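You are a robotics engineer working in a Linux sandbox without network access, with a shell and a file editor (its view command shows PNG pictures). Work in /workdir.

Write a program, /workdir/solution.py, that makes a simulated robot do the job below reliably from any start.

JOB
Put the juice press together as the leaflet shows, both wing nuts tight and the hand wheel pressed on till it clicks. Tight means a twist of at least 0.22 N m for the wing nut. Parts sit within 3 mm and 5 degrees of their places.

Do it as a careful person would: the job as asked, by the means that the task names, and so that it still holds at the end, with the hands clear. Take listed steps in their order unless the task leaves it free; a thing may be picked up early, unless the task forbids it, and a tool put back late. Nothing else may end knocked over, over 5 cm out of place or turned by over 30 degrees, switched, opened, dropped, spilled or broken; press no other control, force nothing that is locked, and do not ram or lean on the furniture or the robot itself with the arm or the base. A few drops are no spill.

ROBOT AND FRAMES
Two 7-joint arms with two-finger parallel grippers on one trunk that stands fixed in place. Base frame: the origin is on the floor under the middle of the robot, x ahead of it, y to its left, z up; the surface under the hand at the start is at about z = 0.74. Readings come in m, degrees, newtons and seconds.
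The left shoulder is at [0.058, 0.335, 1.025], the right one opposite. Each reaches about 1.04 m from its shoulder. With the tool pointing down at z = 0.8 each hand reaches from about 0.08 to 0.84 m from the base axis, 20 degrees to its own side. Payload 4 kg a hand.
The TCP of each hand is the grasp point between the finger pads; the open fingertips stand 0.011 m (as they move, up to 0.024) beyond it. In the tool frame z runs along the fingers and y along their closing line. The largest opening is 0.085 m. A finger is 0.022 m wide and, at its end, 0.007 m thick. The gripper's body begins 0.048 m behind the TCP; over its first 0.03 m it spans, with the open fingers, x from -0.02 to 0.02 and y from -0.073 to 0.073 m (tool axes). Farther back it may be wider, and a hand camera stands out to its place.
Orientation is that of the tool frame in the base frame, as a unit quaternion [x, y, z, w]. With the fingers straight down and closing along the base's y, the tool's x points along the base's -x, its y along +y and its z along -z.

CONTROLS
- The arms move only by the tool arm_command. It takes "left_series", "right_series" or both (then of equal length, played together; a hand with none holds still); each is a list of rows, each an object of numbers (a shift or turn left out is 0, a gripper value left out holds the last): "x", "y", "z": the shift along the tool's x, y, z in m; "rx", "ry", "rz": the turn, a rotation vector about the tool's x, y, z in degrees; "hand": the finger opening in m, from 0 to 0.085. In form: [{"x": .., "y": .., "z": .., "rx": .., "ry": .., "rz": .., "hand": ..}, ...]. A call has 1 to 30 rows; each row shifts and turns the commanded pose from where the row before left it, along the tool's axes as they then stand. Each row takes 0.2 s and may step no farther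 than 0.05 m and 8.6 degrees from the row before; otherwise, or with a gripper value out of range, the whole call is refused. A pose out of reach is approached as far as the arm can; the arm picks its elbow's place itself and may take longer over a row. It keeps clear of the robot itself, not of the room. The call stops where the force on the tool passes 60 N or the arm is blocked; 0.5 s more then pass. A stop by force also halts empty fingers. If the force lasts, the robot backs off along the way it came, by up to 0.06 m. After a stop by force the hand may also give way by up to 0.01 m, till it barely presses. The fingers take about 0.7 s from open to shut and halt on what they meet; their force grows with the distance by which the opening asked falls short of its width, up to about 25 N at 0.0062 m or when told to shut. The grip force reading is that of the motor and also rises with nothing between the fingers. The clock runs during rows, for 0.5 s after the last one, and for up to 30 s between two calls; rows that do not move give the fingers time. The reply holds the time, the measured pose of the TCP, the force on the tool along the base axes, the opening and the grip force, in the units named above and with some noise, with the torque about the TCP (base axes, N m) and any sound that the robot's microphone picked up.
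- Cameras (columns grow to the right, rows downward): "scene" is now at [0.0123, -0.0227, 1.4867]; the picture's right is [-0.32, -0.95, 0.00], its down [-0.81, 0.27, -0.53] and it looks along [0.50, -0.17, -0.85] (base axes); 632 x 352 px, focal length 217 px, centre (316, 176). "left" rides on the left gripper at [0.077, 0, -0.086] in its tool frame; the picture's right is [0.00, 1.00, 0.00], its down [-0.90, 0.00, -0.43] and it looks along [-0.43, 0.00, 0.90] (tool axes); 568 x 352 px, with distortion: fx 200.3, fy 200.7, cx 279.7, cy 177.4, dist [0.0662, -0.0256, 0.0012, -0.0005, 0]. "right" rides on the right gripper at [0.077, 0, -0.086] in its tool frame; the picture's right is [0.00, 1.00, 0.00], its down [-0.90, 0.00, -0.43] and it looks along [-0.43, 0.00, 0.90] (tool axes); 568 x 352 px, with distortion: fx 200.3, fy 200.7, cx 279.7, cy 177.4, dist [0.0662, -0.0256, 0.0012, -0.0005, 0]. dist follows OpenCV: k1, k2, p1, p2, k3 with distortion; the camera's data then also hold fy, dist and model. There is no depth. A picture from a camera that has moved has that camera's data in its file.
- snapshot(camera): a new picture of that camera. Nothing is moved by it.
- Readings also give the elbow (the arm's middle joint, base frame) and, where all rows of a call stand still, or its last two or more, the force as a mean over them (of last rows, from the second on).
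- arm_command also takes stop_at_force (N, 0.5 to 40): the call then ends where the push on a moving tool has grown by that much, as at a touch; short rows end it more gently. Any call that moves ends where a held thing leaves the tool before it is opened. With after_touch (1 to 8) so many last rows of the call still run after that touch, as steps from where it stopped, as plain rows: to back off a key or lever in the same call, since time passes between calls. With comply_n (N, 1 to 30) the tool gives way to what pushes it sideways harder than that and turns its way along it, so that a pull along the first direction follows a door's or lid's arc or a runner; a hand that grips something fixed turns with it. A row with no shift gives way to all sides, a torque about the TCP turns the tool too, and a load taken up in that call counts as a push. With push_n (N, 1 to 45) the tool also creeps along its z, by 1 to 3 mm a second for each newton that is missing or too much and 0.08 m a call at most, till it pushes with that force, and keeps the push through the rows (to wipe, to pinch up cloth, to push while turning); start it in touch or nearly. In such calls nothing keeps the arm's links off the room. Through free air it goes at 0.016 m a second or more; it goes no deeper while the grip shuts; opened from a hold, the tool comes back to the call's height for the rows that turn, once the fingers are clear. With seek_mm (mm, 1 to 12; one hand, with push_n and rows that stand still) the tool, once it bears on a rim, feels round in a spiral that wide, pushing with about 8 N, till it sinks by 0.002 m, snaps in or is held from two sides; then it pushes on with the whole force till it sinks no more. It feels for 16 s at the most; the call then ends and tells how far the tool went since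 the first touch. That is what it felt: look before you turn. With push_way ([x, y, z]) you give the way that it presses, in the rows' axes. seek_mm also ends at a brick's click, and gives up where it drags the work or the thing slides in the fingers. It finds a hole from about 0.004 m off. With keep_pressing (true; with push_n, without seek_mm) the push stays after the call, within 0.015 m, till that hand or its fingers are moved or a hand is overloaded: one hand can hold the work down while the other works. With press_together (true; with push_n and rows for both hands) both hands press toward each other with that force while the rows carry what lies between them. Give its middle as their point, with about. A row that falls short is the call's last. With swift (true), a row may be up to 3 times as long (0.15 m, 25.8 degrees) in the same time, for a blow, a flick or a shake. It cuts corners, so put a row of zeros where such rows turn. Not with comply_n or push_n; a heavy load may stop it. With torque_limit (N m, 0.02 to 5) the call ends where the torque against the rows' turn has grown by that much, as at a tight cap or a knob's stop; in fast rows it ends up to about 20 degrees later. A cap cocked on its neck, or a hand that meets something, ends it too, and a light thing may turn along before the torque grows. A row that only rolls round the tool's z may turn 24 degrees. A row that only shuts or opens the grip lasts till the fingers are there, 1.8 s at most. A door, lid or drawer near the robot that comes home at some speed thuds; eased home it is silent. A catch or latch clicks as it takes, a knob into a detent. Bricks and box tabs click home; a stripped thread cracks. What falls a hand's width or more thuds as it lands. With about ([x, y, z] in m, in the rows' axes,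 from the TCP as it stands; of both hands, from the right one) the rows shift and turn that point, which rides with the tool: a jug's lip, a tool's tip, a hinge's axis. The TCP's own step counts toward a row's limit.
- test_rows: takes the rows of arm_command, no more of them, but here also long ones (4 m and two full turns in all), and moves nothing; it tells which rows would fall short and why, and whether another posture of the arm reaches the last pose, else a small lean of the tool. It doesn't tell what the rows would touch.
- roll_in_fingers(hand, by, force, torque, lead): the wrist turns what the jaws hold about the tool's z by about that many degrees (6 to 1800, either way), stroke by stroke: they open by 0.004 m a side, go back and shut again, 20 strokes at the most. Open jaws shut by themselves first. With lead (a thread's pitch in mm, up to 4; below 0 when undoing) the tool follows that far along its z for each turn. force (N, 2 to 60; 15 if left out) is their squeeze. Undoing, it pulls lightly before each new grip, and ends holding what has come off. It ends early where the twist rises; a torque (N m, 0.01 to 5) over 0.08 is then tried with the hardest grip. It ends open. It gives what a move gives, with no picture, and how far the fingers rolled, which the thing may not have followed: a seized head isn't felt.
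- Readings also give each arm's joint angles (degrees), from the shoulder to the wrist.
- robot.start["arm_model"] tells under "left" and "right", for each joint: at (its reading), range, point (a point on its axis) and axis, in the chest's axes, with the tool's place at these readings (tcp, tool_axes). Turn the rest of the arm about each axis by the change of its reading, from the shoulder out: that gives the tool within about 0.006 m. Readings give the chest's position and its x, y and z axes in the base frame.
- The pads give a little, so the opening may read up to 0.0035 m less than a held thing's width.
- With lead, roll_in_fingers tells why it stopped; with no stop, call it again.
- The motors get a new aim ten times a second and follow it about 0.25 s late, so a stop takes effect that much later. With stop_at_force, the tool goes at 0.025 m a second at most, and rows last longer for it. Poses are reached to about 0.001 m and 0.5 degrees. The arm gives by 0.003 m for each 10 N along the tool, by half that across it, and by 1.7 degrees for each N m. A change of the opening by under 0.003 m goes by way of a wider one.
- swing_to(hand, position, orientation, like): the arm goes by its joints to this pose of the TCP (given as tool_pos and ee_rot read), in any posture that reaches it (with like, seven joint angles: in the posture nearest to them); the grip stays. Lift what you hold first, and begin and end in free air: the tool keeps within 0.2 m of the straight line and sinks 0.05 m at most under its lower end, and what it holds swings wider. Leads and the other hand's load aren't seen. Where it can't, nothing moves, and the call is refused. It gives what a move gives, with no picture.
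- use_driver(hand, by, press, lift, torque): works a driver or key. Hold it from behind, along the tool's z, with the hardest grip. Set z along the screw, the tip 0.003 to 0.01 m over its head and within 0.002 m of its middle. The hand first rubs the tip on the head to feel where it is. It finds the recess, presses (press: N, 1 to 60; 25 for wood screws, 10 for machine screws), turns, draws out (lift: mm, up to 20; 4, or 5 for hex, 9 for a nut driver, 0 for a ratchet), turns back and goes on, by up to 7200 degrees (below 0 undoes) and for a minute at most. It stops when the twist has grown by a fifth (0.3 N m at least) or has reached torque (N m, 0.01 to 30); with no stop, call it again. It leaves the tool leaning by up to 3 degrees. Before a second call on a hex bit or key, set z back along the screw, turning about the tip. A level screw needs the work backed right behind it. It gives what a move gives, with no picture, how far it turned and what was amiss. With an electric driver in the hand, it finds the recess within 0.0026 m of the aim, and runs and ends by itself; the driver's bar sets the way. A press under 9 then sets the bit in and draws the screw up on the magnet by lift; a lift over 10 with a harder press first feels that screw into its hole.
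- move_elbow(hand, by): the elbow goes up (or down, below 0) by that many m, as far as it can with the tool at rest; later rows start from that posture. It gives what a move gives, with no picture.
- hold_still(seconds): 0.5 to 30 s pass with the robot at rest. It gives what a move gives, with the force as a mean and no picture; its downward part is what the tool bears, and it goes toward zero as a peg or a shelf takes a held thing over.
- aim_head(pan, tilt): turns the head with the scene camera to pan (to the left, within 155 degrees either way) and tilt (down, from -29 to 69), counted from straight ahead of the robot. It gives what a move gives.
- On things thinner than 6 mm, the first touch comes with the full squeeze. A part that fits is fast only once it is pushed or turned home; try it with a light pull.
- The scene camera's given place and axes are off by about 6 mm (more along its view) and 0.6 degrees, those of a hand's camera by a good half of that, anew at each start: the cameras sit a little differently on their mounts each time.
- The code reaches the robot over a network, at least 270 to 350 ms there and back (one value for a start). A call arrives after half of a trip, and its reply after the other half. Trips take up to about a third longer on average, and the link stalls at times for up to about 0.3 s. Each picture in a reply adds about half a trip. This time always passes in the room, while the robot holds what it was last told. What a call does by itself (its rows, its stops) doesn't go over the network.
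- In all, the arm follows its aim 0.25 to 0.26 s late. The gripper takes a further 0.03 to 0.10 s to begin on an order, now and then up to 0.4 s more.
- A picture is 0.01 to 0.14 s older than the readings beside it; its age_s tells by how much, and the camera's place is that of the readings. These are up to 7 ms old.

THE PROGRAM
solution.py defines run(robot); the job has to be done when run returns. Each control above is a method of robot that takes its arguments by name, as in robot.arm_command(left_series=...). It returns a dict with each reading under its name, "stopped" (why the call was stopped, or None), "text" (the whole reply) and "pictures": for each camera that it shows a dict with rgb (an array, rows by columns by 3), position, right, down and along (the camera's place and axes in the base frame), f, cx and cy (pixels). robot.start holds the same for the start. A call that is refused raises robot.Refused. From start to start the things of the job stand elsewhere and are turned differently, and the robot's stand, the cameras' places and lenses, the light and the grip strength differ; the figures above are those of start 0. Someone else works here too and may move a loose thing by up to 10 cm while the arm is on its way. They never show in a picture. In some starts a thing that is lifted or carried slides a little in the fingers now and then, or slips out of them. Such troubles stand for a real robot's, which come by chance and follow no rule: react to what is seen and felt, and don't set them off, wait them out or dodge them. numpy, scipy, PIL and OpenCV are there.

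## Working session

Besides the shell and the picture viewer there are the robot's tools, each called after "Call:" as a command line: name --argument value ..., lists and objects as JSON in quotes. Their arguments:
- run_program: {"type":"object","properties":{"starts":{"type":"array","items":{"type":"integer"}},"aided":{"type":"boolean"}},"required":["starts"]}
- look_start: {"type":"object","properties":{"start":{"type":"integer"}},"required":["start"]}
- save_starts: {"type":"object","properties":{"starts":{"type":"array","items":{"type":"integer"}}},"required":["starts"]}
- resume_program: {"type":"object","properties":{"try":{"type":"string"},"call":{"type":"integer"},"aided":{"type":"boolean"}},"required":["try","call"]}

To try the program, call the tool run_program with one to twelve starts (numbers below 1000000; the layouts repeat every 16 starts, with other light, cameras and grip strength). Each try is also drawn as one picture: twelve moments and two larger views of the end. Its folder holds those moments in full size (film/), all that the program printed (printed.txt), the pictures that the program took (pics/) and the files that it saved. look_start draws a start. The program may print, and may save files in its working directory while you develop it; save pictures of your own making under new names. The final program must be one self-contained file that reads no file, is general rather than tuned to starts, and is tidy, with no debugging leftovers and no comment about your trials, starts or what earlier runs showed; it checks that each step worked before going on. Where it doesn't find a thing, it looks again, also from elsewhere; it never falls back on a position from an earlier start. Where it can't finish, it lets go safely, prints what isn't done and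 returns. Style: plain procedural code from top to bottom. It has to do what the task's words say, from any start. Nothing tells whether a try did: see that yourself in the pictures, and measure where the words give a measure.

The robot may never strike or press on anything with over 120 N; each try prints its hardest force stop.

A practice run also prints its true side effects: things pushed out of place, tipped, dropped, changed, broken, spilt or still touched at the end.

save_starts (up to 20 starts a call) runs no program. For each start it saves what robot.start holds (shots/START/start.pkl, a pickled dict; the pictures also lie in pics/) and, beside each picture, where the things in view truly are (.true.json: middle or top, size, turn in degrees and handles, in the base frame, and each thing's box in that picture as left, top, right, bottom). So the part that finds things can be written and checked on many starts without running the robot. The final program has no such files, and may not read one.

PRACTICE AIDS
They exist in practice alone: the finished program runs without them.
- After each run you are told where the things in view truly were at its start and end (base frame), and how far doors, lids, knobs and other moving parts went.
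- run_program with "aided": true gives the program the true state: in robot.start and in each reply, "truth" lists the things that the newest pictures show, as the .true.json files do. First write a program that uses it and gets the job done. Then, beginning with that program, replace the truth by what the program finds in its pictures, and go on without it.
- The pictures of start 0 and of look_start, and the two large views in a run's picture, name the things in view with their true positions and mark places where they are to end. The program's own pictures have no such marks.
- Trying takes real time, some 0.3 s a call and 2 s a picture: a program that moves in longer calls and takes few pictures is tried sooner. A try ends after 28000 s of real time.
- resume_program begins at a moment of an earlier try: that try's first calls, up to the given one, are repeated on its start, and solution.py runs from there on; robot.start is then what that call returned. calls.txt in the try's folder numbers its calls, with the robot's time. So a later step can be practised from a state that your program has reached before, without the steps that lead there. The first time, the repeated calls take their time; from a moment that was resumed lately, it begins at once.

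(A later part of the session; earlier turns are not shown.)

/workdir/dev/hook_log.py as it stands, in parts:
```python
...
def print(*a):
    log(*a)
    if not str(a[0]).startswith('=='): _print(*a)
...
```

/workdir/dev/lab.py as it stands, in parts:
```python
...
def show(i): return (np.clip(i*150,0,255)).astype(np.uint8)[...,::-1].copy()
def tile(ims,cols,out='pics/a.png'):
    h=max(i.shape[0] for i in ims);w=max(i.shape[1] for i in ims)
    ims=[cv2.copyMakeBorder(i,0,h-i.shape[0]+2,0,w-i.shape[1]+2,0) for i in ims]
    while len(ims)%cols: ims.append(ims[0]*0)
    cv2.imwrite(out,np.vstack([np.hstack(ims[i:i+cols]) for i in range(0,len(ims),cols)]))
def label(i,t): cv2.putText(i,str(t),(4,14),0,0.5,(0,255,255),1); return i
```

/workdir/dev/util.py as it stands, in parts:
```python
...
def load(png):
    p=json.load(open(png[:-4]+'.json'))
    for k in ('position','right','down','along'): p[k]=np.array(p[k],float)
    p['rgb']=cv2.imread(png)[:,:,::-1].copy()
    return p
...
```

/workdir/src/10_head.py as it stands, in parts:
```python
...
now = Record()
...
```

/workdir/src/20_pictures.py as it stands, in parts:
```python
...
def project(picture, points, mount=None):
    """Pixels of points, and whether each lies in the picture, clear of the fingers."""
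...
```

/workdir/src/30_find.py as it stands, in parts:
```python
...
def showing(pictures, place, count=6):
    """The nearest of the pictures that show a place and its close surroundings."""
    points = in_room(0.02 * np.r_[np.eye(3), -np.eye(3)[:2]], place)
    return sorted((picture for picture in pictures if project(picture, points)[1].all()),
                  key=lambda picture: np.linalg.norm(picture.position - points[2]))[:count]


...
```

```bash
cd /workdir && cat src/50_look.py src/60_work.py
```

```text
# ---------------------------------------------------------------- going about and looking

SURVEY = {'right': [(0.36, -0.45), (0.58, -0.42), (0.56, -0.14), (0.36, -0.14)],
          'left': [(0.36, 0.42), (0.58, 0.36), (0.56, 0.1), (0.36, 0.1)]}
SURE = {'hoop': 0.35, 'press head': 0.3, 'drain plate': 0.25, 'hand wheel': 0.4, 'wing nut': 0.25, 'strainer': 0.55}


def lifted(pose, height):
    return pose + [0, 0, height, 0, 0]


def go(hand, pose, opening, way=None):
    """Take a hand over everything to a pose, with the other one out of the way. With a way, it carries its thing."""
    if now.out not in (None, hand):
        go(now.out, PARK[now.out], OPEN)
    now.out = hand
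    balls = np.vstack([hand_balls(way.grip.opening), way.load] if way else [hand_balls(opening), hand_balls(width(hand))])
    path = route(hand, pose_of(hand), unwound(hand, pose), balls, obstacles(way and way.thing))
    if path is None:
        raise Trouble(f'the {hand} hand has no clear path')
    arrived = follow(hand, path, opening)
    if way and not holding(way):
        raise Lost(f'the {way.thing.kind} has slipped from the fingers')
    if not arrived:
        raise Trouble(f'the {hand} hand did not get where it was to go')


def view(hand, point, roll, lean, height):
    """A picture of a point, from as near to the wanted pose as the hand can reach."""
    outward = bearing(point[:2] - SHOULDER[hand][:2])
    pose = np.array([0, 0, height, outward + 180 + roll, lean])
    camera, sight = axes(pose) @ CAMERA_PLACE, axes(pose) @ [-0.28, 0, 0.96]
    pose[:2] = (point - camera - sight * (point[2] - height - camera[2]) / sight[2])[:2]
    poses = unwound(hand, pose - np.outer(np.arange(0, 0.5, 0.01), [*direction(outward), 0, 0, 0]))
    poses = raised(poses, hand_balls(OPEN), obstacles(), 0.03)
    within = poses[spare_reach(hand, poses) > 0.008]
    if len(within):
        go(hand, within[0], OPEN)
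    return look(hand)


def survey():
    """Pictures of the whole table from high up."""
    pictures = []
    for hand in HANDS:
        for x, y in SURVEY[hand]:
            go(hand, np.array([x, y, 1.13, 180, -22]), OPEN)
            pictures.append(look(hand))
    return pictures


def add_thing(kind, place):
    now.things.append(Record(kind=kind, place=place, fitted=False))
    return now.things[-1]


def find_fixture(kind, pictures):
    found = spots(kind, pictures, now.things, (0.58, -0.1), (0.42, 0.8), TABLE)
    if not found or found[0][0] < 0.4:
        pictures += survey()
        found = spots(kind, pictures, now.things, (0.58, -0.1), (0.42, 0.8), TABLE)
    if not found or found[0][0] < 0.3:
        raise Trouble(f'the {kind} is not to be seen')
    return add_thing(kind, found[0][1])


def take_stock():
    """Find the fixed things, set the cameras right by them, and find the loose parts."""
    for hand in HANDS:
        swing(hand, PARK[hand])
    pictures = survey()
    now.table = find_table(pictures)
    now.base = find_fixture('base', pictures)
    find_fixture('leaflet', pictures)
    now.rack = find_fixture('rack', pictures)
    base, rack = (np.r_[thing.place[:2], TABLE + 0.05] for thing in (now.base, now.rack))
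    for point, roll, lean in ((rack, -70, 0), (rack, 0, -20), (rack, 80, 0), (base, 140, 0), (base, 70, 0), (base, 0, -25),
                              (base, -70, 0), (base, -140, 0)):
        pictures.append(view('left', point, roll, lean, 1.0))
    for point, roll, lean in ((base, -140, 0), (base, -70, -20), (base, 0, 0), (base, 70, -20), (base, 140, 0), (rack, 70, 0),
                              (rack, 0, -25)):
        pictures.append(view('right', point, roll, lean, 1.0))
    calibrate(pictures, [(now.base, SHAPES['base']), (now.rack, SHAPES['full rack'])])
    if agreement(pictures, SHAPES['base'], now.base.place) < 0.6:
        raise Trouble('the base is not seen clearly enough')
    for place in slot_places():
        add_thing('stave', place)
    for kind in ('hoop', 'press head', 'drain plate', 'hand wheel', 'wing nut', 'wing nut', 'strainer'):
        score, place = find(kind, pictures, now.things)
        if score < SURE[kind]:
            score, place = find(kind, survey(), now.things)
        if score < SURE[kind]:
            raise Trouble(f'the {kind} is not to be seen')
        add_thing(kind, place)


def still_there(hand, thing):
    """Look at a part from close by and correct its place."""
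    others = [other for other in now.things if other is not thing]
    score, place = find(thing.kind, [look(hand)], others, thing.place[:2], 0.012)
    if score < SURE[thing.kind] or np.linalg.norm(place[:2] - thing.place[:2]) > 0.02:
        return False
    thing.place = place
    return True


def look_for(hand, thing):
    """Find a part again: round its last place first, then on the whole table."""
    others = [other for other in now.things if other is not thing]
    pictures = [view(hand, thing.place[[0, 1, 3]], roll, lean, 1.0) for roll, lean in ((-70, 0), (0, -20), (70, 0))]
    score, place = find(thing.kind, pictures, others, thing.place[:2], 0.16)
    if score < SURE[thing.kind]:
        score, place = find(thing.kind, pictures + survey(), others)
    if score < SURE[thing.kind]:
        raise Trouble(f'the {thing.kind} is not to be seen')
    thing.place = place


# ---------------------------------------------------------------- picking up and setting down

DEPTH = {'drain plate': 0.014, 'strainer': 0.016, 'stave': 0.014, 'hoop': 0.013, 'press head': 0.031, 'wing nut': 0.003,
         'hand wheel': 0.011}
PITCH = 0.00125


def where(hand, point):
    """Where a point is that rides with the tool."""
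    position, frame = measured(hand)
    return position + frame @ point


def centre(hand, point, goal, tolerance):
    """Bring a point of the tool to the goal, which the arm hits only roughly each time; False if it touches."""
    for _ in range(4):
        error = goal - where(hand, point)
        if np.linalg.norm(error[:2]) < tolerance and abs(error[2]) < 0.002:
            break
        if shift(hand, error, stop_at_force=5):
            return False
    return True


def lower(hand, point, goal, depth, beyond, tolerance, force):
    """Centre a point of the tool this far over the goal, then let it down till it is beyond it or touches.
    Tells how far above the goal it ends."""
    if centre(hand, point, goal + depth * UP, tolerance):
        error = goal - where(hand, point)
        shift(hand, error * [0.5, 0.5, 1] - beyond * UP, stop_at_force=force)
    return where(hand, point)[2] - goal[2]


def holding(way):
    return abs(width(way.hand) - way.grip.span + 0.0005) < 0.0033


def let_go(way):
    """Open the fingers and draw them off the thing."""
    set_fingers(way.hand, way.grip.opening)
    shift(way.hand, (top_of(way.thing.kind) - way.grip.pinch + way.grip.deep + 0.012) * UP)


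def top_of(kind):
    return max(solid[6] for solid in SHAPES[kind].bulk)


def slide_out(way):
    """Draw a thing sideways from under what hangs over it."""
    steps = (np.arange(0, 0.07, 0.003)[:, None, None] * direction(np.arange(0, 360, 15))).reshape(-1, 2)
    poses = way.pick + np.pad(steps, ((0, 0), (0, 3)))
    rows = way.rows[beside(way.pick[:2], way.rows).argsort()[:30]]
    free = np.minimum(clearance(poses, way.load, rows) - 0.004, clearance(poses, hand_balls(way.grip.span), rows)) > 0
    if free.argmax():
        shift(way.hand, 0.0015 * UP)
        shift(way.hand, np.r_[steps[free.argmax()], 0], stop_at_force=12)


def pick_up(way):
    """Grip a thing and lift it a little; tells whether the hand has it."""
    hand, thing, grip = way.hand, way.thing, way.grip
    if thing.kind == 'stave':
        go(hand, raised(way.pick, hand_balls(grip.opening), obstacles(), 0.012), grip.opening)
    else:
        go(hand, raised(lifted(way.pick, 0.06), hand_balls(OPEN), obstacles(), 0.012), OPEN)
        if not still_there(hand, thing):
            look_for(hand, thing)
            return False
        way.pick = min(holds(hand, thing.place, grip, way.pick[4], grip.step), key=lambda pose: abs(pose[3] - way.pick[3]))
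        set_fingers(hand, grip.opening)
    depth = top_of(thing.kind) - grip.pinch + grip.deep + 0.006
    if (not follow(hand, line(pose_of(hand), lifted(way.pick, depth)), stop_at_force=5)
            or lower(hand, np.zeros(3), way.pick[:3], depth, 0, 0.001, 4) > 0.004):
        shift(hand, 0.03 * UP)
        return False
    if now.reply['stopped']:
        shift(hand, 0.001 * UP)
    set_fingers(hand, 0)
    position, frame = measured(hand)
    way.point = (thing.place[[0, 1, 3]] - position) @ frame
    way.point[1] = -grip.off[1]
    if not holding(way):
        let_go(way)
        return False
    if thing.kind != 'stave':
        slide_out(way)
    shift(hand, 0.02 * UP)
    if not holding(way):
        raise Lost(f'the {thing.kind} has slipped from the fingers')
    return True


def set_down(way, force):
    """Carry the thing over its target and let it down till it bears; tells how far above the target that is."""
    depth = DEPTH[way.thing.kind] + 0.006
    balls = np.vstack([hand_balls(way.grip.span), way.load])
    go(way.hand, raised(lifted(way.put, depth + 0.012), balls, way.rows, 0.012), 0, way)
    gap = lower(way.hand, way.point, way.target[[0, 1, 3]], depth, 0.006, 0.0007, force)
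    if not holding(way):
        raise Lost(f'the {way.thing.kind} has slipped from the fingers')
    return gap


def feel_in(way, force):
    """Feel round for the way in; tells how far above the target the thing then is."""
    play(way.hand, [{'x': 0}] * 3, push_n=force, seek_mm=3)
    return where(way.hand, way.point)[2] - way.target[3]


def seat(way):
    if set_down(way, 10) > 0.003:
        if feel_in(way, 8) > 0.008:
            raise Trouble(f'the {way.thing.kind} does not go in')
        shift(way.hand, (way.target[[0, 1, 3]] - where(way.hand, way.point)) * [0.7, 0.7, 0], stop_at_force=6)


def fast(hand):
    """Try with a light pull whether the held thing is fixed."""
    before = measured(hand)[0][2]
    return bool(shift(hand, 0.01 * UP, stop_at_force=4)) and measured(hand)[0][2] < before + 0.004


def press_on(way):
    """Push the hand wheel onto the spindle till it clicks, and try it with a light pull."""
    set_down(way, 10)
    if 'snap' not in now.reply['text']:
        feel_in(way, 25)
    if not fast(way.hand):
        raise Trouble('the hand wheel does not click on')


def tighten(hand):
    """Turn on in small steps: the fingers slide round the boss till they meet the wings, then the twist rises."""
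    for _ in range(10):
        play(hand, [{'rz': 3.5}] * 2)
        if now.reply[hand + '_wrist_torque'][2] > 0.6:
            return True
    return False


def screw_on(way):
    """Start a wing nut on its stud and run it down, half a turn to a grip, till it is tight."""
    hand = way.hand
    last_yaw = bearing(way.put[:2] - SHOULDER[hand][:2]) + 90
    way.put[3] = last_yaw + 240
    set_down(way, 4)
    for _ in range(4):
        play(hand, [{'rz': 15}] * 4, push_n=4, torque_limit=0.2)
    if not fast(hand):
        raise Trouble('the wing nut does not take the thread')
    pose = np.r_[way.target[:2], pose_of(hand)[2] + 0.002, 0, 0]
    for _ in range(22):
        pose[3] = pose_of(hand)[3] + 180
        play(hand, [{'hand': 0.052}] + [{'rz': -22.5}] * 8)
        follow(hand, [pose])
        set_fingers(hand, 0)
        count = round((pose[3] - last_yaw) / 18)
        pose[2] -= PITCH * count / 20
        if play(hand, [{'rz': 18, 'z': PITCH / 20}] * count, torque_limit=0.15) and tighten(hand):
            return
    raise Trouble('the wing nut does not get tight')


def fit_part(kind, x, y, yaw, height, finish=seat):
    """Take a loose part of this kind to a place given in the base's frame."""
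    target = np.r_[placed((x, y), now.base.place), now.base.place[2] + yaw, TABLE + height]
    for attempt in range(6):
        way = plan([thing for thing in now.things if thing.kind == kind and not thing.fitted], target)
        if way is None:
            raise Trouble(f'no hand can take the {kind} to its place')
        if pick_up(way):
            (finish if way.target is target else seat)(way)
            way.thing.place, way.thing.fitted = way.target.copy(), way.target is target
            if kind == 'wing nut':
                way.thing.place[2] = pose_of(way.hand)[3]
            let_go(way)
            if way.thing.fitted:
                return
    raise Trouble(f'the {kind} could not be picked up')


def run(robot):
    now.robot, now.reply, now.things, now.out = robot, robot.start, [], None
    now.aim, now.doubt = {}, {}
    now.mount = {hand: np.zeros(8) for hand in HANDS}
    now.grey = {hand: np.full(3, 160.0) for hand in HANDS}
    take_stock()
    fit_part('drain plate', 0, 0, 0, 0.028)
    fit_part('strainer', -SOCKET, 0, 0, 0.022)
    for angle in (-90, 90, -60, -120, -30, -150, 0, 180, 30, 150, 60, 120):
        fit_part('stave', *POCKET * direction(angle), angle + 90, 0.028)
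    fit_part('hoop', 0, 0, 0, 0.115)
    fit_part('press head', 0, 0, 90, 0.100)
    for side in (-POST, POST):
        fit_part('wing nut', 0, side, 0, 0.192, screw_on)
    fit_part('hand wheel', 0, 0, 0, 0.205, press_on)
    go(now.out, PARK[now.out], OPEN)
```

```bash
cd /workdir && ls runs | tail -12; ls runs/017_start0; for s in 0 2 11 13; do echo "== $s"; cat runs/017_start$s/printed.txt | head -60; done; cat dev/lg.sh dev/hook_log.py dev/hook_main.py dev/e4.py dev/drop.py dev/mk.sh
```

```text
016_start0
016_start11
016_start13
016_start27
016_start29
016_start43
016_start45
016_start5
017_start0
017_start11
017_start13
017_start2
calls.txt
drop_126.pkl
drop_157.pkl
drop_181.pkl
drop_204.pkl
drop_231.pkl
drop_253.pkl
drop_27.pkl
drop_51.pkl
drop_72.pkl
drop_92.pkl
film
film.png
log.txt
pics
printed.txt
solution.py
state_105.pkl
state_126.pkl
state_129.pkl
state_132.pkl
state_135.pkl
state_157.pkl
state_181.pkl
state_2.pkl
state_204.pkl
state_207.pkl
state_231.pkl
state_27.pkl
state_51.pkl
state_72.pkl
state_92.pkl
== 0
TROUBLE the right hand did not get where it was to go
TROUBLE the right hand did not get where it was to go
TROUBLE the right hand did not get where it was to go
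TROUBLE the right hand did not get where it was to go
== 2
TROUBLE the right hand did not get where it was to go
== 11
^^^^^^^^^^^^^^^^^^^^^^^^^^^^^^^^
  File "solution.py", line 1122, in drop
    ps.append(view(h,np.r_[p[:2],TABLE+0.02],roll,lean,1.0)); T.append(now.robot.last_truth)
              ~~~~^^^^^^^^^^^^^^^^^^^^^^^^^^^^^^^^^^^^^^^^^
  File "solution.py", line 747, in view
    go(hand, within[0], OPEN)
    ~~^^^^^^^^^^^^^^^^^^^^^^^
  File "solution.py", line 734, in go
    raise Trouble(f'the {hand} hand did not get where it was to go')
<run_path>.Trouble: the right hand did not get where it was to go

== 13
#!/bin/bash
# lg.sh run from to width
awk -v a=$2 -v b=${3:-99999} '{ if (match($0,/\[[0-9]+\]/) && RSTART<6) n=substr($0,RSTART+1,RLENGTH-2)+0; if (n>=a && n<=b) print }' runs/$1/log.txt | grep -v '^ *File\|^    [a-z~(_]\|^     ' | sed "s/ q\[[^]]*\]//; s/'stop_at_force'/sf/; s/'torque_limit'/tl/; s/the torque grew by the amount asked/TORQ/; s/it sank and bears again, or is held from two sides/SANK/; s/  */ /g" | { if [ -z "$T" ]; then sed 's/ T\[[^]]*\]//'; else cat; fi; } | cut -c1-${4:-200}

# ======== dev logging
np.set_printoptions(precision=4,suppress=True,linewidth=190)
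import pickle, time as _time
_print=print
def log(*a):
    with open('log.txt','a') as f: _print(*a,file=f)
def print(*a):
    log(*a)
    if not str(a[0]).startswith('=='): _print(*a)
class _Spy:
    def __init__(s,r): s.r=r; s.start=r.start; s.Refused=r.Refused; s.n=0; s.truth={}; s.shots=[]
    def __getattr__(s,name):
        def call(**kw):
            s.count=s.__dict__.get('count',0)+1
            if s.count>globals().get('CAP',850): raise SystemError('call cap')
            r=getattr(s.r,name)(**kw); s.n+=1
            if name=='snapshot':
                s.last_truth=r.get('truth',[]); log(f'  [{s.n}] pic',kw['camera'])
                if globals().get('TRUTH_HOOK'): TRUTH_HOOK(s.last_truth)
                return r
            if name=='test_rows': return r
            h=kw.get('hand') or ('left' if 'left_series' in kw else 'right' if 'right_series' in kw else now.out or 'right')
            known=('the left tool went','the right tool went','stopped in row','time','left_','right_','chest','head pan','left joints','right joints')
            extra=[l[:150] for l in r['text'].split('\n') if not l.startswith(known)]
            R=Rotation.from_quat(r[h+'_ee_rot']).as_matrix(); p=np.array(r[h+'_tool_pos'])*1000
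            y=(bearing(R[:,1])-90)%360; l=np.degrees(np.arctan2(-R[2,0],-R[2,2])); sd=np.degrees(np.arcsin(R[2,1]))
            import sys
            who=[]; f=sys._getframe(1)
            while f and len(who)<2:
                if f.f_code.co_name not in ('play','follow','shift'): who.append(f.f_code.co_name)
                f=f.f_back
            opts={k:v for k,v in kw.items() if not k.endswith('series') and k not in('hand','position','orientation','like')}
            log(f"  [{s.n}] t{r['time']:.1f} {who[1][:9]}>{who[0][:9]} {h[0]} {p[0]:.1f} {p[1]:.1f} {p[2]:.1f} y{y:.1f} l{l:.1f} s{sd:.1f} F{r[h+'_wrist_force']} T{r[h+'_wrist_torque']} w{r[h+'_gripper_width']*1000:.1f} q{np.round(r[h+'_joint angles']).astype(int).tolist()}".replace(', ',','),opts or '',(r['stopped'] or '').split('; the commanded')[0].replace('the force on the tool changed by as much as was asked','TOUCH').replace('stopped in row','row').replace(' (left hand)','').replace(' (right hand)','')[:200],extra or '')
            return r
        return call

import traceback
def _wrap(name,show):
    f=globals()[name]
    def g(*a,**k):
        r=f(*a,**k); log('   #',name,show(r,*a)); return r
    globals()[name]=g
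_wrap('plan',lambda w,*a: w and f'{w.thing.kind} {w.hand} cost {w.cost:.2f} span {w.grip.span} from {w.thing.place} to {w.target} pick {w.pick} put {w.put}')
_wrap('find',lambda r,*a:(a[0],round(float(r[0]),2),r[1]))
_wrap('lower',lambda r,h,p,g,*a:f'gap {r*1000:.1f} off {np.round((where(h,p)-g)[:2]*1000,1)}')
_wrap('feel_in',lambda r,w,*a:f'gap {r*1000:.1f} off {np.round((where(w.hand,w.point)[:2]-w.target[:2])*1000,1)}')
_wrap('calibrate',lambda r,*a:(now.mount,now.base.place,now.rack.place))
def _save():
    pickle.dump({k:v for k,v in vars(now).items() if k not in('robot','reply')},open(f'state_{now.robot.n}.pkl','wb'))
_fit=fit_part
def fit_part(*a,**k):
    _save(); print(f'== [{now.robot.n}] t{now.reply["time"]:.0f}',a[0],np.round(a[1:4],3)); return _fit(*a,**k)
_run=run
def run(robot):
    try: _run(_Spy(robot))
    except Exception: print(traceback.format_exc()[-500:])

CAP=520
_pu=pick_up
def pick_up(way):
    global _way
    _way=way; return _pu(way)
def drop(*a):
    _drop[0]=rng.random()
    try: fit_part(*a)
    except Lost as e:
        h=_way.hand; p=pose_of(h); ps=[]; T=[]
        shift(h,0.03*UP)
        for roll,lean in ((-130,0),(-65,-15),(0,-25),(0,10),(65,-15),(130,0)):
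            ps.append(view(h,np.r_[p[:2],TABLE+0.02],roll,lean,1.0)); T.append(now.robot.last_truth)
        for q in ps: q.rgb=q.rgb.astype(np.float16)
        pickle.dump(dict(pics=ps,truth=T,hand=h,pose=p,index=[t is _way.thing for t in now.things].index(True),now={k:v for k,v in vars(now).items() if k not in('robot','reply')}),open(f'drop_{now.robot.n}.pkl','wb'))
        _way.thing.fitted=True; _way.thing.place=np.array([2,2,0,0.])
    except Trouble as e: print('TROUBLE',e); _way.thing.fitted=True; set_fingers(_way.hand,_way.grip.opening); shift(_way.hand,0.05*UP)
def fit_(*a):
    try: fit_part(*a)
    except Trouble as e: print('TROUBLE',e); _way.thing.fitted=True; set_fingers(_way.hand,_way.grip.opening); shift(_way.hand,0.05*UP)
def _run(robot):
    global rng
    k=known(robot); rng=np.random.default_rng(k+100)
    (drop if k in(0,13) else fit_)('drain plate',0,0,0,0.028)
    drop('strainer', -SOCKET, 0, 0, 0.022)
    plan_={0:'ddfdfdfd',2:'fdfdffdfdd',11:'fffdffdfdfdd',13:'dfdfdfdd'}[k]
    for what,angle in zip(plan_,(-90, 90, -60, -120, -30, -150, 0, 180, 30, 150, 60, 120)):
        (drop if what=='d' else fit_)('stave', *POCKET * direction(angle), angle + 90, 0.028)
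    drop('hoop', 0, 0, 0, 0.115)
    drop('hand wheel', 0, 0, 0, 0.205, press_on)
    drop('wing nut', 0, -POST, 0, 0.192, screw_on)
    drop('wing nut', 0, POST, 0, 0.192, screw_on)
    drop('press head', 0, 0, 90, 0.100)

_drop=[None]
_fl=follow
def follow(hand,path,opening=None,**o):
    if _drop[0] is None or opening!=0: return _fl(hand,path,opening,**o)
    f=_drop[0]; _drop[0]=None
    path=np.array(path); k=int(f*(len(path)-1))
    position,frame=now.aim[hand]; rows=[]
    for pose,nf in zip(path[:k+4],axes(path[:k+4])):
        st=np.r_[frame.T@(pose[:3]-position),Rotation.from_matrix(frame.T@nf).as_rotvec(degrees=True)]
        st=st/max(1,np.linalg.norm(st[:3])/.0495,np.linalg.norm(st[3:])/8.5)
        rows.append(dict(zip(ROW,st))); position,frame=pose[:3],nf
    rows[k]['hand']=min(width(hand)+0.008,0.085)
    if len(rows)>30: play(hand,rows[:-8]); rows=rows[-8:]
    play(hand,rows); set_fingers(hand,0)
    log('   # dropped at row',k,'of',len(path),path[k])
    return False
#!/bin/bash
cd /workdir; cat src/*.py dev/hook_log.py dev/hook_main.py "$@" > solution.py; python -c "import ast;ast.parse(open('solution.py').read())"
```

```bash
cd /workdir && grep -n -B4 "TROUBLE" runs/017_start0/log.txt | cut -c1-330 | head -50; echo ======; grep -n -B4 "TROUBLE" runs/017_start2/log.txt | cut -c1-330; echo =====; tail -22 runs/017_start11/log.txt | head -12| cut -c1-330
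```

```text
153-  [126] pic right
154-== [126] t286 stave [ 0.054 -0.031 60.   ]
155-   # plan stave right cost 0.41 span 0.01 from [  0.4828   0.0544 117.9715   0.752 ] to [ 0.524  -0.2915 59.9961  0.768 ] pick [  0.4828   0.0544   0.8515 297.9715   0.    ] put [  0.524   -0.2915   0.8675 239.9961   0.    ]
156-  [127] t290.3 pick_up>go r 470.7 -35.2 917.5 y301.6 l0.0 s-0.3 F[-0.5,-0.2,0.6] T[-0.04,-0.02,0.02] w21.6 q[176,-64,91,87,63,91,39]   ['right hand out of reach, approached as far as the arm can: row 11 (row 11: joint 1 at its end (1 is at the shoulder); short by 0.003 m and 0.0 degrees']
157:TROUBLE the right hand did not get where it was to go
--
159-  [129] t292.6 _run>fit_ r 469.6 -36.8 967.0 y301.7 l-0.1 s0.1 F[0.7,0.9,0.2] T[0.05,0.0,0.0] w21.6 q[175,-56,93,83,56,91,44]   
160-== [129] t293 stave [ -0.054  -0.031 -60.   ]
161-   # plan stave right cost 0.58 span 0.01 from [  0.5447   0.0872 117.9715   0.752 ] to [  0.4166  -0.2915 -60.0039   0.768 ] pick [  0.5447   0.0872   0.8515 297.9715   0.    ] put [  0.4166  -0.2915   0.8675 299.9961   0.    ]
162-  [130] t294.1 pick_up>go r 469.4 -36.9 966.8 y301.7 l-0.2 s0.1 F[1.1,0.7,0.0] T[-0.03,-0.02,-0.02] w21.6 q[175,-58,91,83,58,93,43]   ['right hand out of reach, approached as far as the arm can: row 2 (row 2: joint 1 at its end (1 is at the shoulder); short by 0.027 m and 1.0 degrees)']
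163:TROUBLE the right hand did not get where it was to go
--
165-  [132] t296.5 _run>drop r 469.8 -38.0 992.3 y301.7 l-0.5 s0.5 F[0.2,0.6,0.2] T[-0.03,-0.03,0.0] w21.6 q[175,-51,97,80,50,90,48]   ['right hand out of reach, approached as far as the arm can: row 2 (row 2: joint 1 at its end (1 is at the shoulder); short by 0.025 m and 1.0 degrees)']
166-== [132] t296 stave [ 0.062  0.    90.   ]
167-   # plan stave right cost 0.40 span 0.01 from [  0.5016   0.0191 117.9715   0.752 ] to [ 0.5323 -0.2605 89.9961  0.768 ] pick [  0.5016   0.0191   0.8515 297.9715   0.    ] put [  0.5323  -0.2605   0.8675 269.9961   0.    ]
168-  [133] t297.9 pick_up>go r 470.7 -38.4 991.8 y301.3 l-0.8 s0.1 F[-0.6,0.0,-0.3] T[0.05,0.02,0.01] w21.6 q[175,-56,90,80,56,95,45]   ['right hand out of reach, approached as far as the arm can: row 2 (row 2: joint 1 at its end (1 is at the shoulder); short by 0.031 m and 1.0 degrees)']
169:TROUBLE the right hand did not get where it was to go
--
254-  [204] pic right
255-== [204] t444 wing nut [ 0.    -0.112  0.   ]
256-   # plan wing nut right cost 0.44 span 0.0185 from [ 0.3557 -0.0099 78.8986  0.74  ] to [ 0.4703 -0.3725 -0.0039  0.932 ] pick [  0.3557  -0.0099   0.7658 258.8986   0.    ] put [  0.4703  -0.3725   0.9578 179.9961   0.    ]
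257-  [205] t447.9 pick_up>go r 365.0 -42.2 874.0 y265.1 l-0.2 s-0.2 F[-0.5,0.5,0.0] T[0.0,-0.03,0.0] w84.8 q[175,-60,93,108,62,78,-15]   ['right hand out of reach, approached as far as the arm can: row 11 (row 11: joint 1 at its end (1 is at the shoulder); short by 0.005 m and 1.0 degrees']
258:TROUBLE the right hand did not get where it was to go
======
342-  [277] pic right
343-== [277] t590 wing nut [0.    0.112 0.   ]
344-   # plan wing nut right cost 0.80 span 0.004 from [  0.4271  -0.0367 115.4549   0.74  ] to [  0.35    -0.05   115.4549   0.74  ] pick [  0.4159  -0.0132   0.7707 295.4549   8.    ] put [  0.3699  -0.033    0.7707 220.4549   8.    ]
345-  [278] t597.2 pick_up>go r 423.2 -61.5 965.0 y300.0 l6.5 s0.0 F[-0.4,-0.5,0.5] T[0.02,-0.01,-0.02] w85.1 q[175,-52,92,93,56,92,34]   ['right hand out of reach, approached as far as the arm can: row 10 (row 10: joint 1 at its end (1 is at the shoulder); short by 0.023 m and 2.0 degrees']
346:TROUBLE the right hand did not get where it was to go
=====
  [24] t65.9 g>lower r 298.5 -0.3 785.9 y239.9 l0.1 s-0.2 F[0.3,-0.3,0.0] T[-0.03,0.0,0.01] w32.0 q[30,42,-36,112,39,38,-30] {'stop_at_force': 4}  
   # lower gap -0.6 off [ 0.5 -0.7]
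  [25] t67.3 pick_up>set_finge r 298.5 -0.3 786.1 y239.8 l0.0 s0.3 F[0.2,-0.7,0.3] T[-0.01,-0.02,-0.04] w13.5 q[30,42,-35,112,39,38,-31]   
  [26] t68.5 pick_up>pick_up r 298.8 0.3 806.8 y239.8 l-0.1 s0.3 F[0.6,0.3,-0.3] T[0.01,0.0,0.0] w13.5 q[29,40,-37,112,37,41,-29]   
  [27] t70.4 set_down>go r 315.7 -52.3 909.8 y224.8 l-0.4 s0.0 F[-0.5,0.3,0.2] T[0.0,0.07,0.03] w21.4 q[14,26,-45,110,22,53,-25]   
  [28] t71.8 go>set_finge r 315.7 -51.9 909.6 y224.9 l-0.3 s0.1 F[0.2,0.9,0.4] T[-0.01,-0.01,0.02] w0.0 q[14,26,-45,110,23,53,-25]   
   # dropped at row 1 of 13 [  0.2985   0.0009   0.8753 239.8447  -0.0843]
  [29] t72.9 _run>drop r 315.1 -51.2 939.6 y224.9 l-0.4 s0.2 F[-0.3,-1.0,-0.3] T[0.0,0.02,-0.01] w0.0 q[13,23,-46,108,20,58,-23]   
  [30] t77.7 view>go r 317.4 -68.1 1000.8 y98.1 l0.1 s-0.2 F[0.3,0.4,0.4] T[0.02,0.03,0.02] w84.9 q[30,12,-19,103,4,66,-132]   
  [31] pic right
  [32] t81.1 view>go r 149.3 -230.2 1000.2 y145.0 l-11.1 s0.1 F[-0.7,-0.2,-0.2] T[-0.01,0.01,-0.01] w84.9 q[30,-24,-24,132,2,70,-88]   ["right hand out of reach, approached as far as the arm can: row 10 (row 10: the arm would meet the robot's body; short by 0.018 m and 5.0 degrees)"]
^^^^^^^^^^^^^^^^^^^^^^^^^^^^^^^^
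```

```bash
cd /workdir && grep -o "^  \[[0-9]*\] t[0-9.]* [^ ]* r [0-9.-]* [0-9.-]* [0-9.-]* y[0-9.]* l[0-9.-]*\|q\[[^]]*\]" runs/017_start0/log.txt | paste -sd' ' | sed 's/   \[/\n[/g' | awk 'NR>60 && NR<108' | cut -c1-120; cat dev/lab.py
```

```text
[105] t243.4 fit_part>let_go r 500.9 -316.3 898.7 y210.0 l0.1 q[22,29,29,101,-17,54,44]
[106] t248.7 pick_up>go r 524.5 122.0 884.6 y298.0 l0.1 q[46,55,5,48,-4,77,76]
[107] t249.8 pick_up>pick_up r 525.8 121.6 879.7 y297.9 l0.0 q[46,55,4,48,-4,77,76]
[108] t250.8 lower>centre r 525.9 122.9 882.2 y297.9 l0.1 q[46,55,4,48,-4,77,76]
[109] t253.0 g>lower r 526.8 122.4 851.9 y297.9 l0.0 q[46,57,4,50,-4,73,76]
[110] t254.3 pick_up>set_finge r 527.3 122.3 852.4 y297.9 l0.1 q[46,57,4,50,-4,73,76]
[111] t255.3 pick_up>pick_up r 526.9 122.2 871.7 y297.9 l0.0 q[45,56,4,49,-4,76,76]
[112] t261.6 set_down>go r 439.9 -314.4 899.1 y150.1 l0.2 q[33,24,41,113,-20,51,-11]
[113] t262.9 go>set_finge r 439.9 -314.1 899.3 y150.1 l0.1 q[33,24,41,113,-20,51,-11]
[114] t264.0 _run>drop r 440.6 -313.0 929.8 y150.2 l0.0 q[35,21,43,110,-17,56,-14]
[115] t268.1 view>go r 430.7 -327.7 999.8 y53.1 l0.1 q[55,22,74,104,-22,71,-101]
[117] t272.0 view>go r 419.1 -273.8 999.1 y118.2 l-15.1 q[72,14,62,109,3,60,-74]
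[119] t275.8 view>go r 352.4 -319.9 1000.1 y183.1 l-25.0 q[82,-34,45,135,46,56,-56]
[121] t278.9 view>go r 503.1 -310.0 998.0 y183.2 l10.1 q[144,-45,107,81,37,93,-32]
[123] t282.7 view>go r 423.9 -354.5 999.8 y247.9 l-15.0 q[109,-57,69,109,46,82,22]
[125] t286.5 view>go r 427.8 -300.3 1000.3 y313.1 l0.1 q[134,-60,67,104,54,102,66]
[127] t290.3 pick_up>go r 470.7 -35.2 917.5 y301.6 l0.0 q[176,-64,91,87,63,91,39]
[128] t291.4 fit_>set_finge r 470.6 -35.6 917.5 y301.6 l0.0 q[176,-64,91,87,63,91,39]
[129] t292.6 _run>fit_ r 469.6 -36.8 967.0 y301.7 l-0.1 q[175,-56,93,83,56,91,44]
[130] t294.1 pick_up>go r 469.4 -36.9 966.8 y301.7 l-0.2 q[175,-58,91,83,58,93,43]
[131] t295.1 drop>set_finge r 469.4 -37.0 967.0 y301.7 l-0.1 q[175,-58,91,83,58,93,43]
[132] t296.5 _run>drop r 469.8 -38.0 992.3 y301.7 l-0.5 q[175,-51,97,80,50,90,48]
[133] t297.9 pick_up>go r 470.7 -38.4 991.8 y301.3 l-0.8 q[175,-56,90,80,56,95,45]
[134] t299.0 fit_>set_finge r 470.6 -38.4 991.7 y301.3 l-0.8 q[175,-56,90,80,56,95,45]
[135] t300.1 _run>fit_ r 472.0 -39.0 1009.3 y301.0 l-0.6 q[175,-53,92,78,53,95,46]
[136] t306.1 go>go r 298.7 -551.3 1122.0 y150.0 l-0.1 q[68,-31,71,92,29,97,-25] q[37,43,0,72,-4,58,27] q[37,44,0,72,-4,5
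[159] t357.4 pick_up>go r 313.1 -459.2 825.7 y179.9 l8.3 q[105,-50,105,129,57,63,-37]
[161] t359.5 pick_up>set_finge r 313.0 -459.4 826.0 y179.9 l8.3 q[105,-50,104,129,57,63,-37]
[162] t361.9 pick_up>pick_up r 312.7 -460.6 786.6 y179.9 l8.3 q[109,-54,111,130,64,59,-42]
[163] t363.1 lower>centre r 314.7 -460.5 786.9 y179.9 l8.3 q[109,-54,111,130,64,59,-42]
[164] t364.7 g>lower r 314.6 -460.6 767.1 y179.9 l8.3 q[110,-56,114,131,68,58,-45]
[165] t366.0 pick_up>set_finge r 314.5 -460.7 767.4 y180.0 l8.3 q[110,-56,114,131,68,58,-45]
[166] t367.1 pick_up>pick_up r 314.5 -461.0 788.2 y179.8 l8.1 q[109,-54,111,130,64,59,-42]
[167] t370.8 set_down>go r 488.2 -318.0 913.1 y195.1 l7.8 q[140,-50,106,95,46,82,-29]
[168] t372.3 go>set_finge r 488.0 -318.4 913.3 y195.1 l7.8 q[140,-50,105,96,46,81,-29]
[169] t373.3 _run>drop r 488.4 -318.9 944.6 y195.1 l7.6 q[140,-48,103,93,44,85,-27]
[170] t378.6 view>go r 476.8 -332.1 999.9 y52.1 l0.1 q[143,-22,133,96,17,69,-142]
[172] t382.4 view>go r 466.9 -278.5 999.9 y117.4 l-15.3 q[151,-22,120,102,37,71,-106]
[174] t386.4 view>go r 400.8 -321.9 999.9 y182.2 l-25.1 q[86,-28,58,130,46,49,-50]
[176] t389.5 view>go r 551.1 -315.7 1000.9 y182.1 l10.2 q[150,-48,112,69,39,98,-28]
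[178] t393.3 view>go r 470.6 -359.4 1000.2 y247.1 l-15.3 q[113,-55,76,102,46,81,27]
[180] t397.2 view>go r 475.4 -305.9 999.4 y312.2 l-0.4 q[135,-59,74,96,56,100,73]
[182] t403.6 pick_up>go r 284.9 -587.2 830.0 y152.2 l0.3 q[81,-49,106,125,60,57,-38]
[184] t405.5 pick_up>set_finge r 285.1 -587.2 830.0 y152.5 l0.2 q[81,-49,106,125,60,57,-38]
[185] t407.8 pick_up>pick_up r 284.9 -586.8 791.3 y152.9 l0.2 q[84,-53,112,127,67,53,-43]
[186] t408.9 lower>centre r 284.2 -585.3 793.1 y152.9 l0.2 q[84,-52,112,127,67,53,-43]
[187] t410.8 g>lower r 284.1 -585.2 769.7 y152.9 l0.4 q[86,-55,115,128,72,51,-46]
import glob,re,json,sys,pickle,os,time
os.chdir('/workdir')
exec(''.join(open(f).read() for f in sorted(glob.glob('/workdir/src/*.py'))))
np.set_printoptions(precision=4,suppress=True,linewidth=190)
def reset():
    now.mount={h:np.zeros(8) for h in HANDS}; now.grey={h:np.full(3,150.) for h in HANDS}
reset()
def loadpic(f,opening=0.085):
    d=json.load(open(f[:-4]+'.json')); d['rgb']=cv2.imread(f)[:,:,::-1].copy()
    p=prepared('left' if 'left' in os.path.basename(f) else 'right',d,opening); p.file=f; return p
def pics(s):
    return [loadpic(f) for f in sorted(glob.glob(f'data/{s}/pics/*.png')) if '000_' not in f and 'scene' not in f]
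STARTS=[0]+list(range(2,16))
def truth(s):
    T={}
    for f in glob.glob(f'shots/{s%16}/pics/*.true.json'):
        for t in json.load(open(f))['things']:
            T.setdefault(t['name'],[])
            if not any(np.linalg.norm(np.array(t['centre'])-u['centre'])<0.01 for u in T[t['name']]): T[t['name']].append(t)
    return T
def show(i): return (np.clip(i*150,0,255)).astype(np.uint8)[...,::-1].copy()
def tile(ims,cols,out='pics/a.png'):
    h=max(i.shape[0] for i in ims);w=max(i.shape[1] for i in ims)
    ims=[cv2.copyMakeBorder(i,0,h-i.shape[0]+2,0,w-i.shape[1]+2,0) for i in ims]
    while len(ims)%cols: ims.append(ims[0]*0)
    cv2.imwrite(out,np.vstack([np.hstack(ims[i:i+cols]) for i in range(0,len(ims),cols)]))
def label(i,t): cv2.putText(i,str(t),(4,14),0,0.5,(0,255,255),1); return i
```

```bash
cd /workdir && cat > dev/d1.py <<'EOF'
exec(open('/workdir/dev/lab.py').read())
def drops():
    out=[]
    for f in sorted(glob.glob('runs/017_start*/drop_*.pkl'),key=lambda f:(f.split('/')[1],int(re.findall(r'drop_(\d+)',f)[0]))):
        d=pickle.load(open(f,'rb')); d['file']=f
        for p in d['pics']: p.rgb=p.rgb.astype(np.float32); p.tinted={}
        out.append(d)
    return out
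def use(d):
    for k,v in d['now'].items(): setattr(now,k,v)
    return now.things[d['index']]
if __name__=='__main__':
    D=drops()
    for i,d in enumerate(D):
        th=use(d); seen={}
        for T in d['truth']:
            for t in T:
                if th.kind.split()[-1] in t['name']: seen[(t['name'],tuple(np.round(t['centre'],3)))]=t
        odd=[(k[1],t.get('tilt'),t.get('yaw'),t['size']) for k,t in seen.items() if th.kind!='stave' or (t.get('tilt') or 0)>1]
        print(i,d['file'][9:],th.kind,np.round(d['pose'][:3],3),odd)
    print(D[0]['truth'][0][:2])
EOF
python dev/d1.py | sed 's/np.float64//g' | cut -c1-420
```

```text
0 start0/drop_27.pkl drain plate [ 0.468 -0.262  0.864] [(((0.469), (-0.262), (0.783)), 0, 83.0, [0.101, 0.101, 0.03])]
1 start0/drop_51.pkl strainer [ 0.392 -0.125  0.91 ] [(((0.465), (-0.003), (0.757)), 180, 180.0, [0.03, 0.03, 0.034])]
2 start0/drop_72.pkl stave [ 0.516 -0.201  0.969] [(((0.562), (-0.165), (0.745)), 90, -107.0, [0.024, 0.01, 0.1])]
3 start0/drop_92.pkl stave [ 0.604 -0.071  0.976] [(((0.562), (-0.165), (0.745)), 90, -107.0, [0.024, 0.01, 0.1]), (((0.622), (-0.052), (0.802)), 4, -63.0, [0.024, 0.01, 0.1])]
4 start0/drop_126.pkl stave [ 0.44  -0.314  0.899] [(((0.562), (-0.165), (0.745)), 90, -107.0, [0.024, 0.01, 0.1]), (((0.364), (-0.334), (0.76)), 74, 160.0, [0.024, 0.01, 0.1]), (((0.622), (-0.052), (0.802)), 4, -63.0, [0.024, 0.01, 0.1])]
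5 start0/drop_157.pkl stave [ 0.409 -0.259  0.933] [(((0.598), (-0.244), (0.745)), 90, -14.0, [0.024, 0.01, 0.1]), (((0.562), (-0.165), (0.745)), 90, -107.0, [0.024, 0.01, 0.1]), (((0.364), (-0.334), (0.76)), 74, 160.0, [0.024, 0.01, 0.1]), (((0.622), (-0.052), (0.802)), 4, -63.0, [0.024, 0.01, 0.1])]
6 start0/drop_181.pkl hoop [ 0.488 -0.319  0.913] [(((0.503), (-0.247), (0.832)), 44, 46.0, [0.146, 0.146, 0.018])]
7 start0/drop_204.pkl hand wheel [ 0.445 -0.307  0.972] []
8 start0/drop_231.pkl wing nut [ 0.469 -0.15   0.977] []
9 start0/drop_253.pkl press head [ 0.518 -0.414  1.045] [(((0.582), (-0.484), (0.798)), 0, -173.0, [0.256, 0.099, 0.116])]
10 start13/drop_24.pkl drain plate [0.458 0.034 0.897] [(((0.438), (0.092), (0.755)), 0, -101.0, [0.101, 0.101, 0.03])]
11 start13/drop_46.pkl strainer [ 0.394 -0.122  0.91 ] [(((0.474), (0.021), (0.754)), 76, 169.0, [0.03, 0.03, 0.034])]
12 start13/drop_67.pkl stave [ 0.559 -0.102  1.02 ] []
13 start13/drop_99.pkl stave [ 0.589 -0.217  0.985] [(((0.805), (-0.136), (0.745)), 90, 158.0, [0.024, 0.01, 0.1])]
14 start13/drop_134.pkl stave [ 0.596 -0.163  1.054] [(((0.805), (-0.136), (0.745)), 90, 158.0, [0.024, 0.01, 0.1]), (((0.58), (-0.074), (0.757)), 90, 154.0, [0.024, 0.01, 0.1])]
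15 start13/drop_166.pkl stave [ 0.632 -0.258  0.899] [(((0.805), (-0.136), (0.745)), 90, 158.0, [0.024, 0.01, 0.1]), (((0.579), (-0.074), (0.757)), 90, 154.0, [0.024, 0.01, 0.1])]
16 start13/drop_186.pkl stave [ 0.543 -0.173  1.054] [(((0.805), (-0.136), (0.745)), 90, 158.0, [0.024, 0.01, 0.1]), (((0.582), (-0.073), (0.757)), 90, 157.0, [0.024, 0.01, 0.1]), (((0.512), (-0.055), (0.745)), 90, -164.0, [0.024, 0.01, 0.1])]
17 start13/drop_208.pkl hoop [ 0.504 -0.523  0.982] [(((0.528), (-0.488), (0.749)), 0, 149.0, [0.146, 0.146, 0.018])]
18 start13/drop_230.pkl hand wheel [ 0.381 -0.551  0.892] []
19 start13/drop_254.pkl wing nut [ 0.594 -0.377  0.98 ] []
20 start13/drop_278.pkl wing nut [ 0.674 -0.136  0.894] []
21 start13/drop_301.pkl press head [ 0.613 -0.381  1.048] [(((0.65), (-0.453), (0.798)), 0, 161.0, [0.256, 0.099, 0.116])]
22 start2/drop_42.pkl strainer [ 0.49  -0.046  1.004] [(((0.437), (0.031), (0.754)), 76, -25.0, [0.03, 0.03, 0.034])]
23 start2/drop_76.pkl stave [ 0.471 -0.068  1.06 ] [(((0.403), (-0.005), (0.752)), 90, -21.0, [0.024, 0.01, 0.1]), (((0.47), (-0.22), (0.818)), 3, -180.0, [0.024, 0.01, 0.1])]
24 start2/drop_110.pkl stave [ 0.437 -0.213  0.985] [(((0.403), (-0.005), (0.752)), 90, -21.0, [0.024, 0.01, 0.1]), (((0.47), (-0.22), (0.818)), 3, -180.0, [0.024, 0.01, 0.1])]
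25 start2/drop_155.pkl stave [0.528 0.001 0.97 ] [(((0.403), (-0.005), (0.752)), 90, -21.0, [0.024, 0.01, 0.1]), (((0.443), (-0.182), (0.786)), 82, 175.0, [0.024, 0.01, 0.1]), (((0.53), (0.154), (0.803)), 8, -95.0, [0.024, 0.01, 0.1]), (((0.564), (0.155), (0.745)), 90, 173.0, [0.024, 0.01, 0.1])]
26 start2/drop_187.pkl stave [ 0.525 -0.131  0.931] [(((0.403), (-0.005), (0.752)), 90, -98.0, [0.024, 0.01, 0.1]), (((0.443), (-0.182), (0.786)), 82, 175.0, [0.024, 0.01, 0.1]), (((0.496), (-0.012), (0.745)), 90, -121.0, [0.024, 0.01, 0.1]), (((0.564), (0.155), (0.745)), 90, 173.0, [0.024, 0.01, 0.1])]
27 start2/drop_208.pkl stave [0.464 0.    1.054] [(((0.403), (-0.005), (0.752)), 90, -98.0, [0.024, 0.01, 0.1]), (((0.443), (-0.182), (0.786)), 82, 175.0, [0.024, 0.01, 0.1]), (((0.502), (0.13), (0.764)), 90, 73.0, [0.024, 0.01, 0.1]), (((0.496), (-0.012), (0.745)), 90, -121.0, [0.024, 0.01, 0.1]), (((0.564), (0.155), (0.745)), 90, 173.0, [0.024, 0.01, 0.1])]
28 start2/drop_230.pkl hoop [ 0.415 -0.192  0.912] [(((0.473), (-0.146), (0.842)), 47, -74.0, [0.146, 0.146, 0.018])]
29 start2/drop_253.pkl hand wheel [ 0.427 -0.307  0.982] []
30 start2/drop_277.pkl wing nut [ 0.47  -0.272  0.978] []
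31 start2/drop_303.pkl press head [ 0.495 -0.377  0.987] [(((0.519), (-0.412), (0.798)), 0, -135.0, [0.256, 0.099, 0.116])]
[{'name': 'drain plate', 'centre': [0.469, -0.262, 0.783], 'size': [0.101, 0.101, 0.03], 'yaw': 83.0, 'tilt': 0, 'foot_top_z': [0.768, 0.798]}, {'name': 'juice strainer', 'centre': [0.473, 0.278, 0.757], 'size': [0.03, 0.03, 0.034], 'yaw': 44.0, 'tilt': 0, 'foot_top_z': [0.74, 0.774]}]
```

```bash
cd /workdir && cat > dev/d2.py <<'EOF'
__name__='x'
exec(open('/workdir/dev/d1.py').read())
D=drops()
CASES={1:(0.465,-0.003,0.757),2:(0.562,-0.165,0.745),3:(0.622,-0.052,0.802),4:(0.364,-0.334,0.76),5:(0.598,-0.244,0.745),6:(0.503,-0.247,0.832),11:(0.474,0.021,0.754),13:(0.805,-0.136,0.745),14:(0.58,-0.074,0.757),16:(0.512,-0.055,0.745),22:(0.437,0.031,0.754),23:(0.403,-0.005,0.752),25:(0.564,0.155,0.745),24:(0.443,-0.182,0.786),26:(0.496,-0.012,0.745),27:(0.502,0.13,0.764),28:(0.473,-0.146,0.842)}
def crop(p,pt,r=45,s=3):
    (u,v),ok=project(p,np.array(pt))
    im=cv2.getRectSubPix(show(p.rgb),(2*r,2*r),(float(u),float(v)))
    return cv2.resize(im,None,fx=s,fy=s,interpolation=cv2.INTER_CUBIC)
if len(sys.argv)>1 and sys.argv[1]=='sheet':
    ims=[]
    for i,pt in CASES.items():
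        d=D[i]; use(d)
        ps=showing(d['pics'],np.array([pt[0],pt[1],0,pt[2]]),2)
        for p in ps[:1]: ims.append(label(crop(p,pt,50,2.6),f'{i} n{len(showing(d["pics"],np.array([pt[0],pt[1],0,pt[2]])))}'))
    tile(ims,6)
EOF
python dev/d2.py sheet
```

```text
(no output)
```

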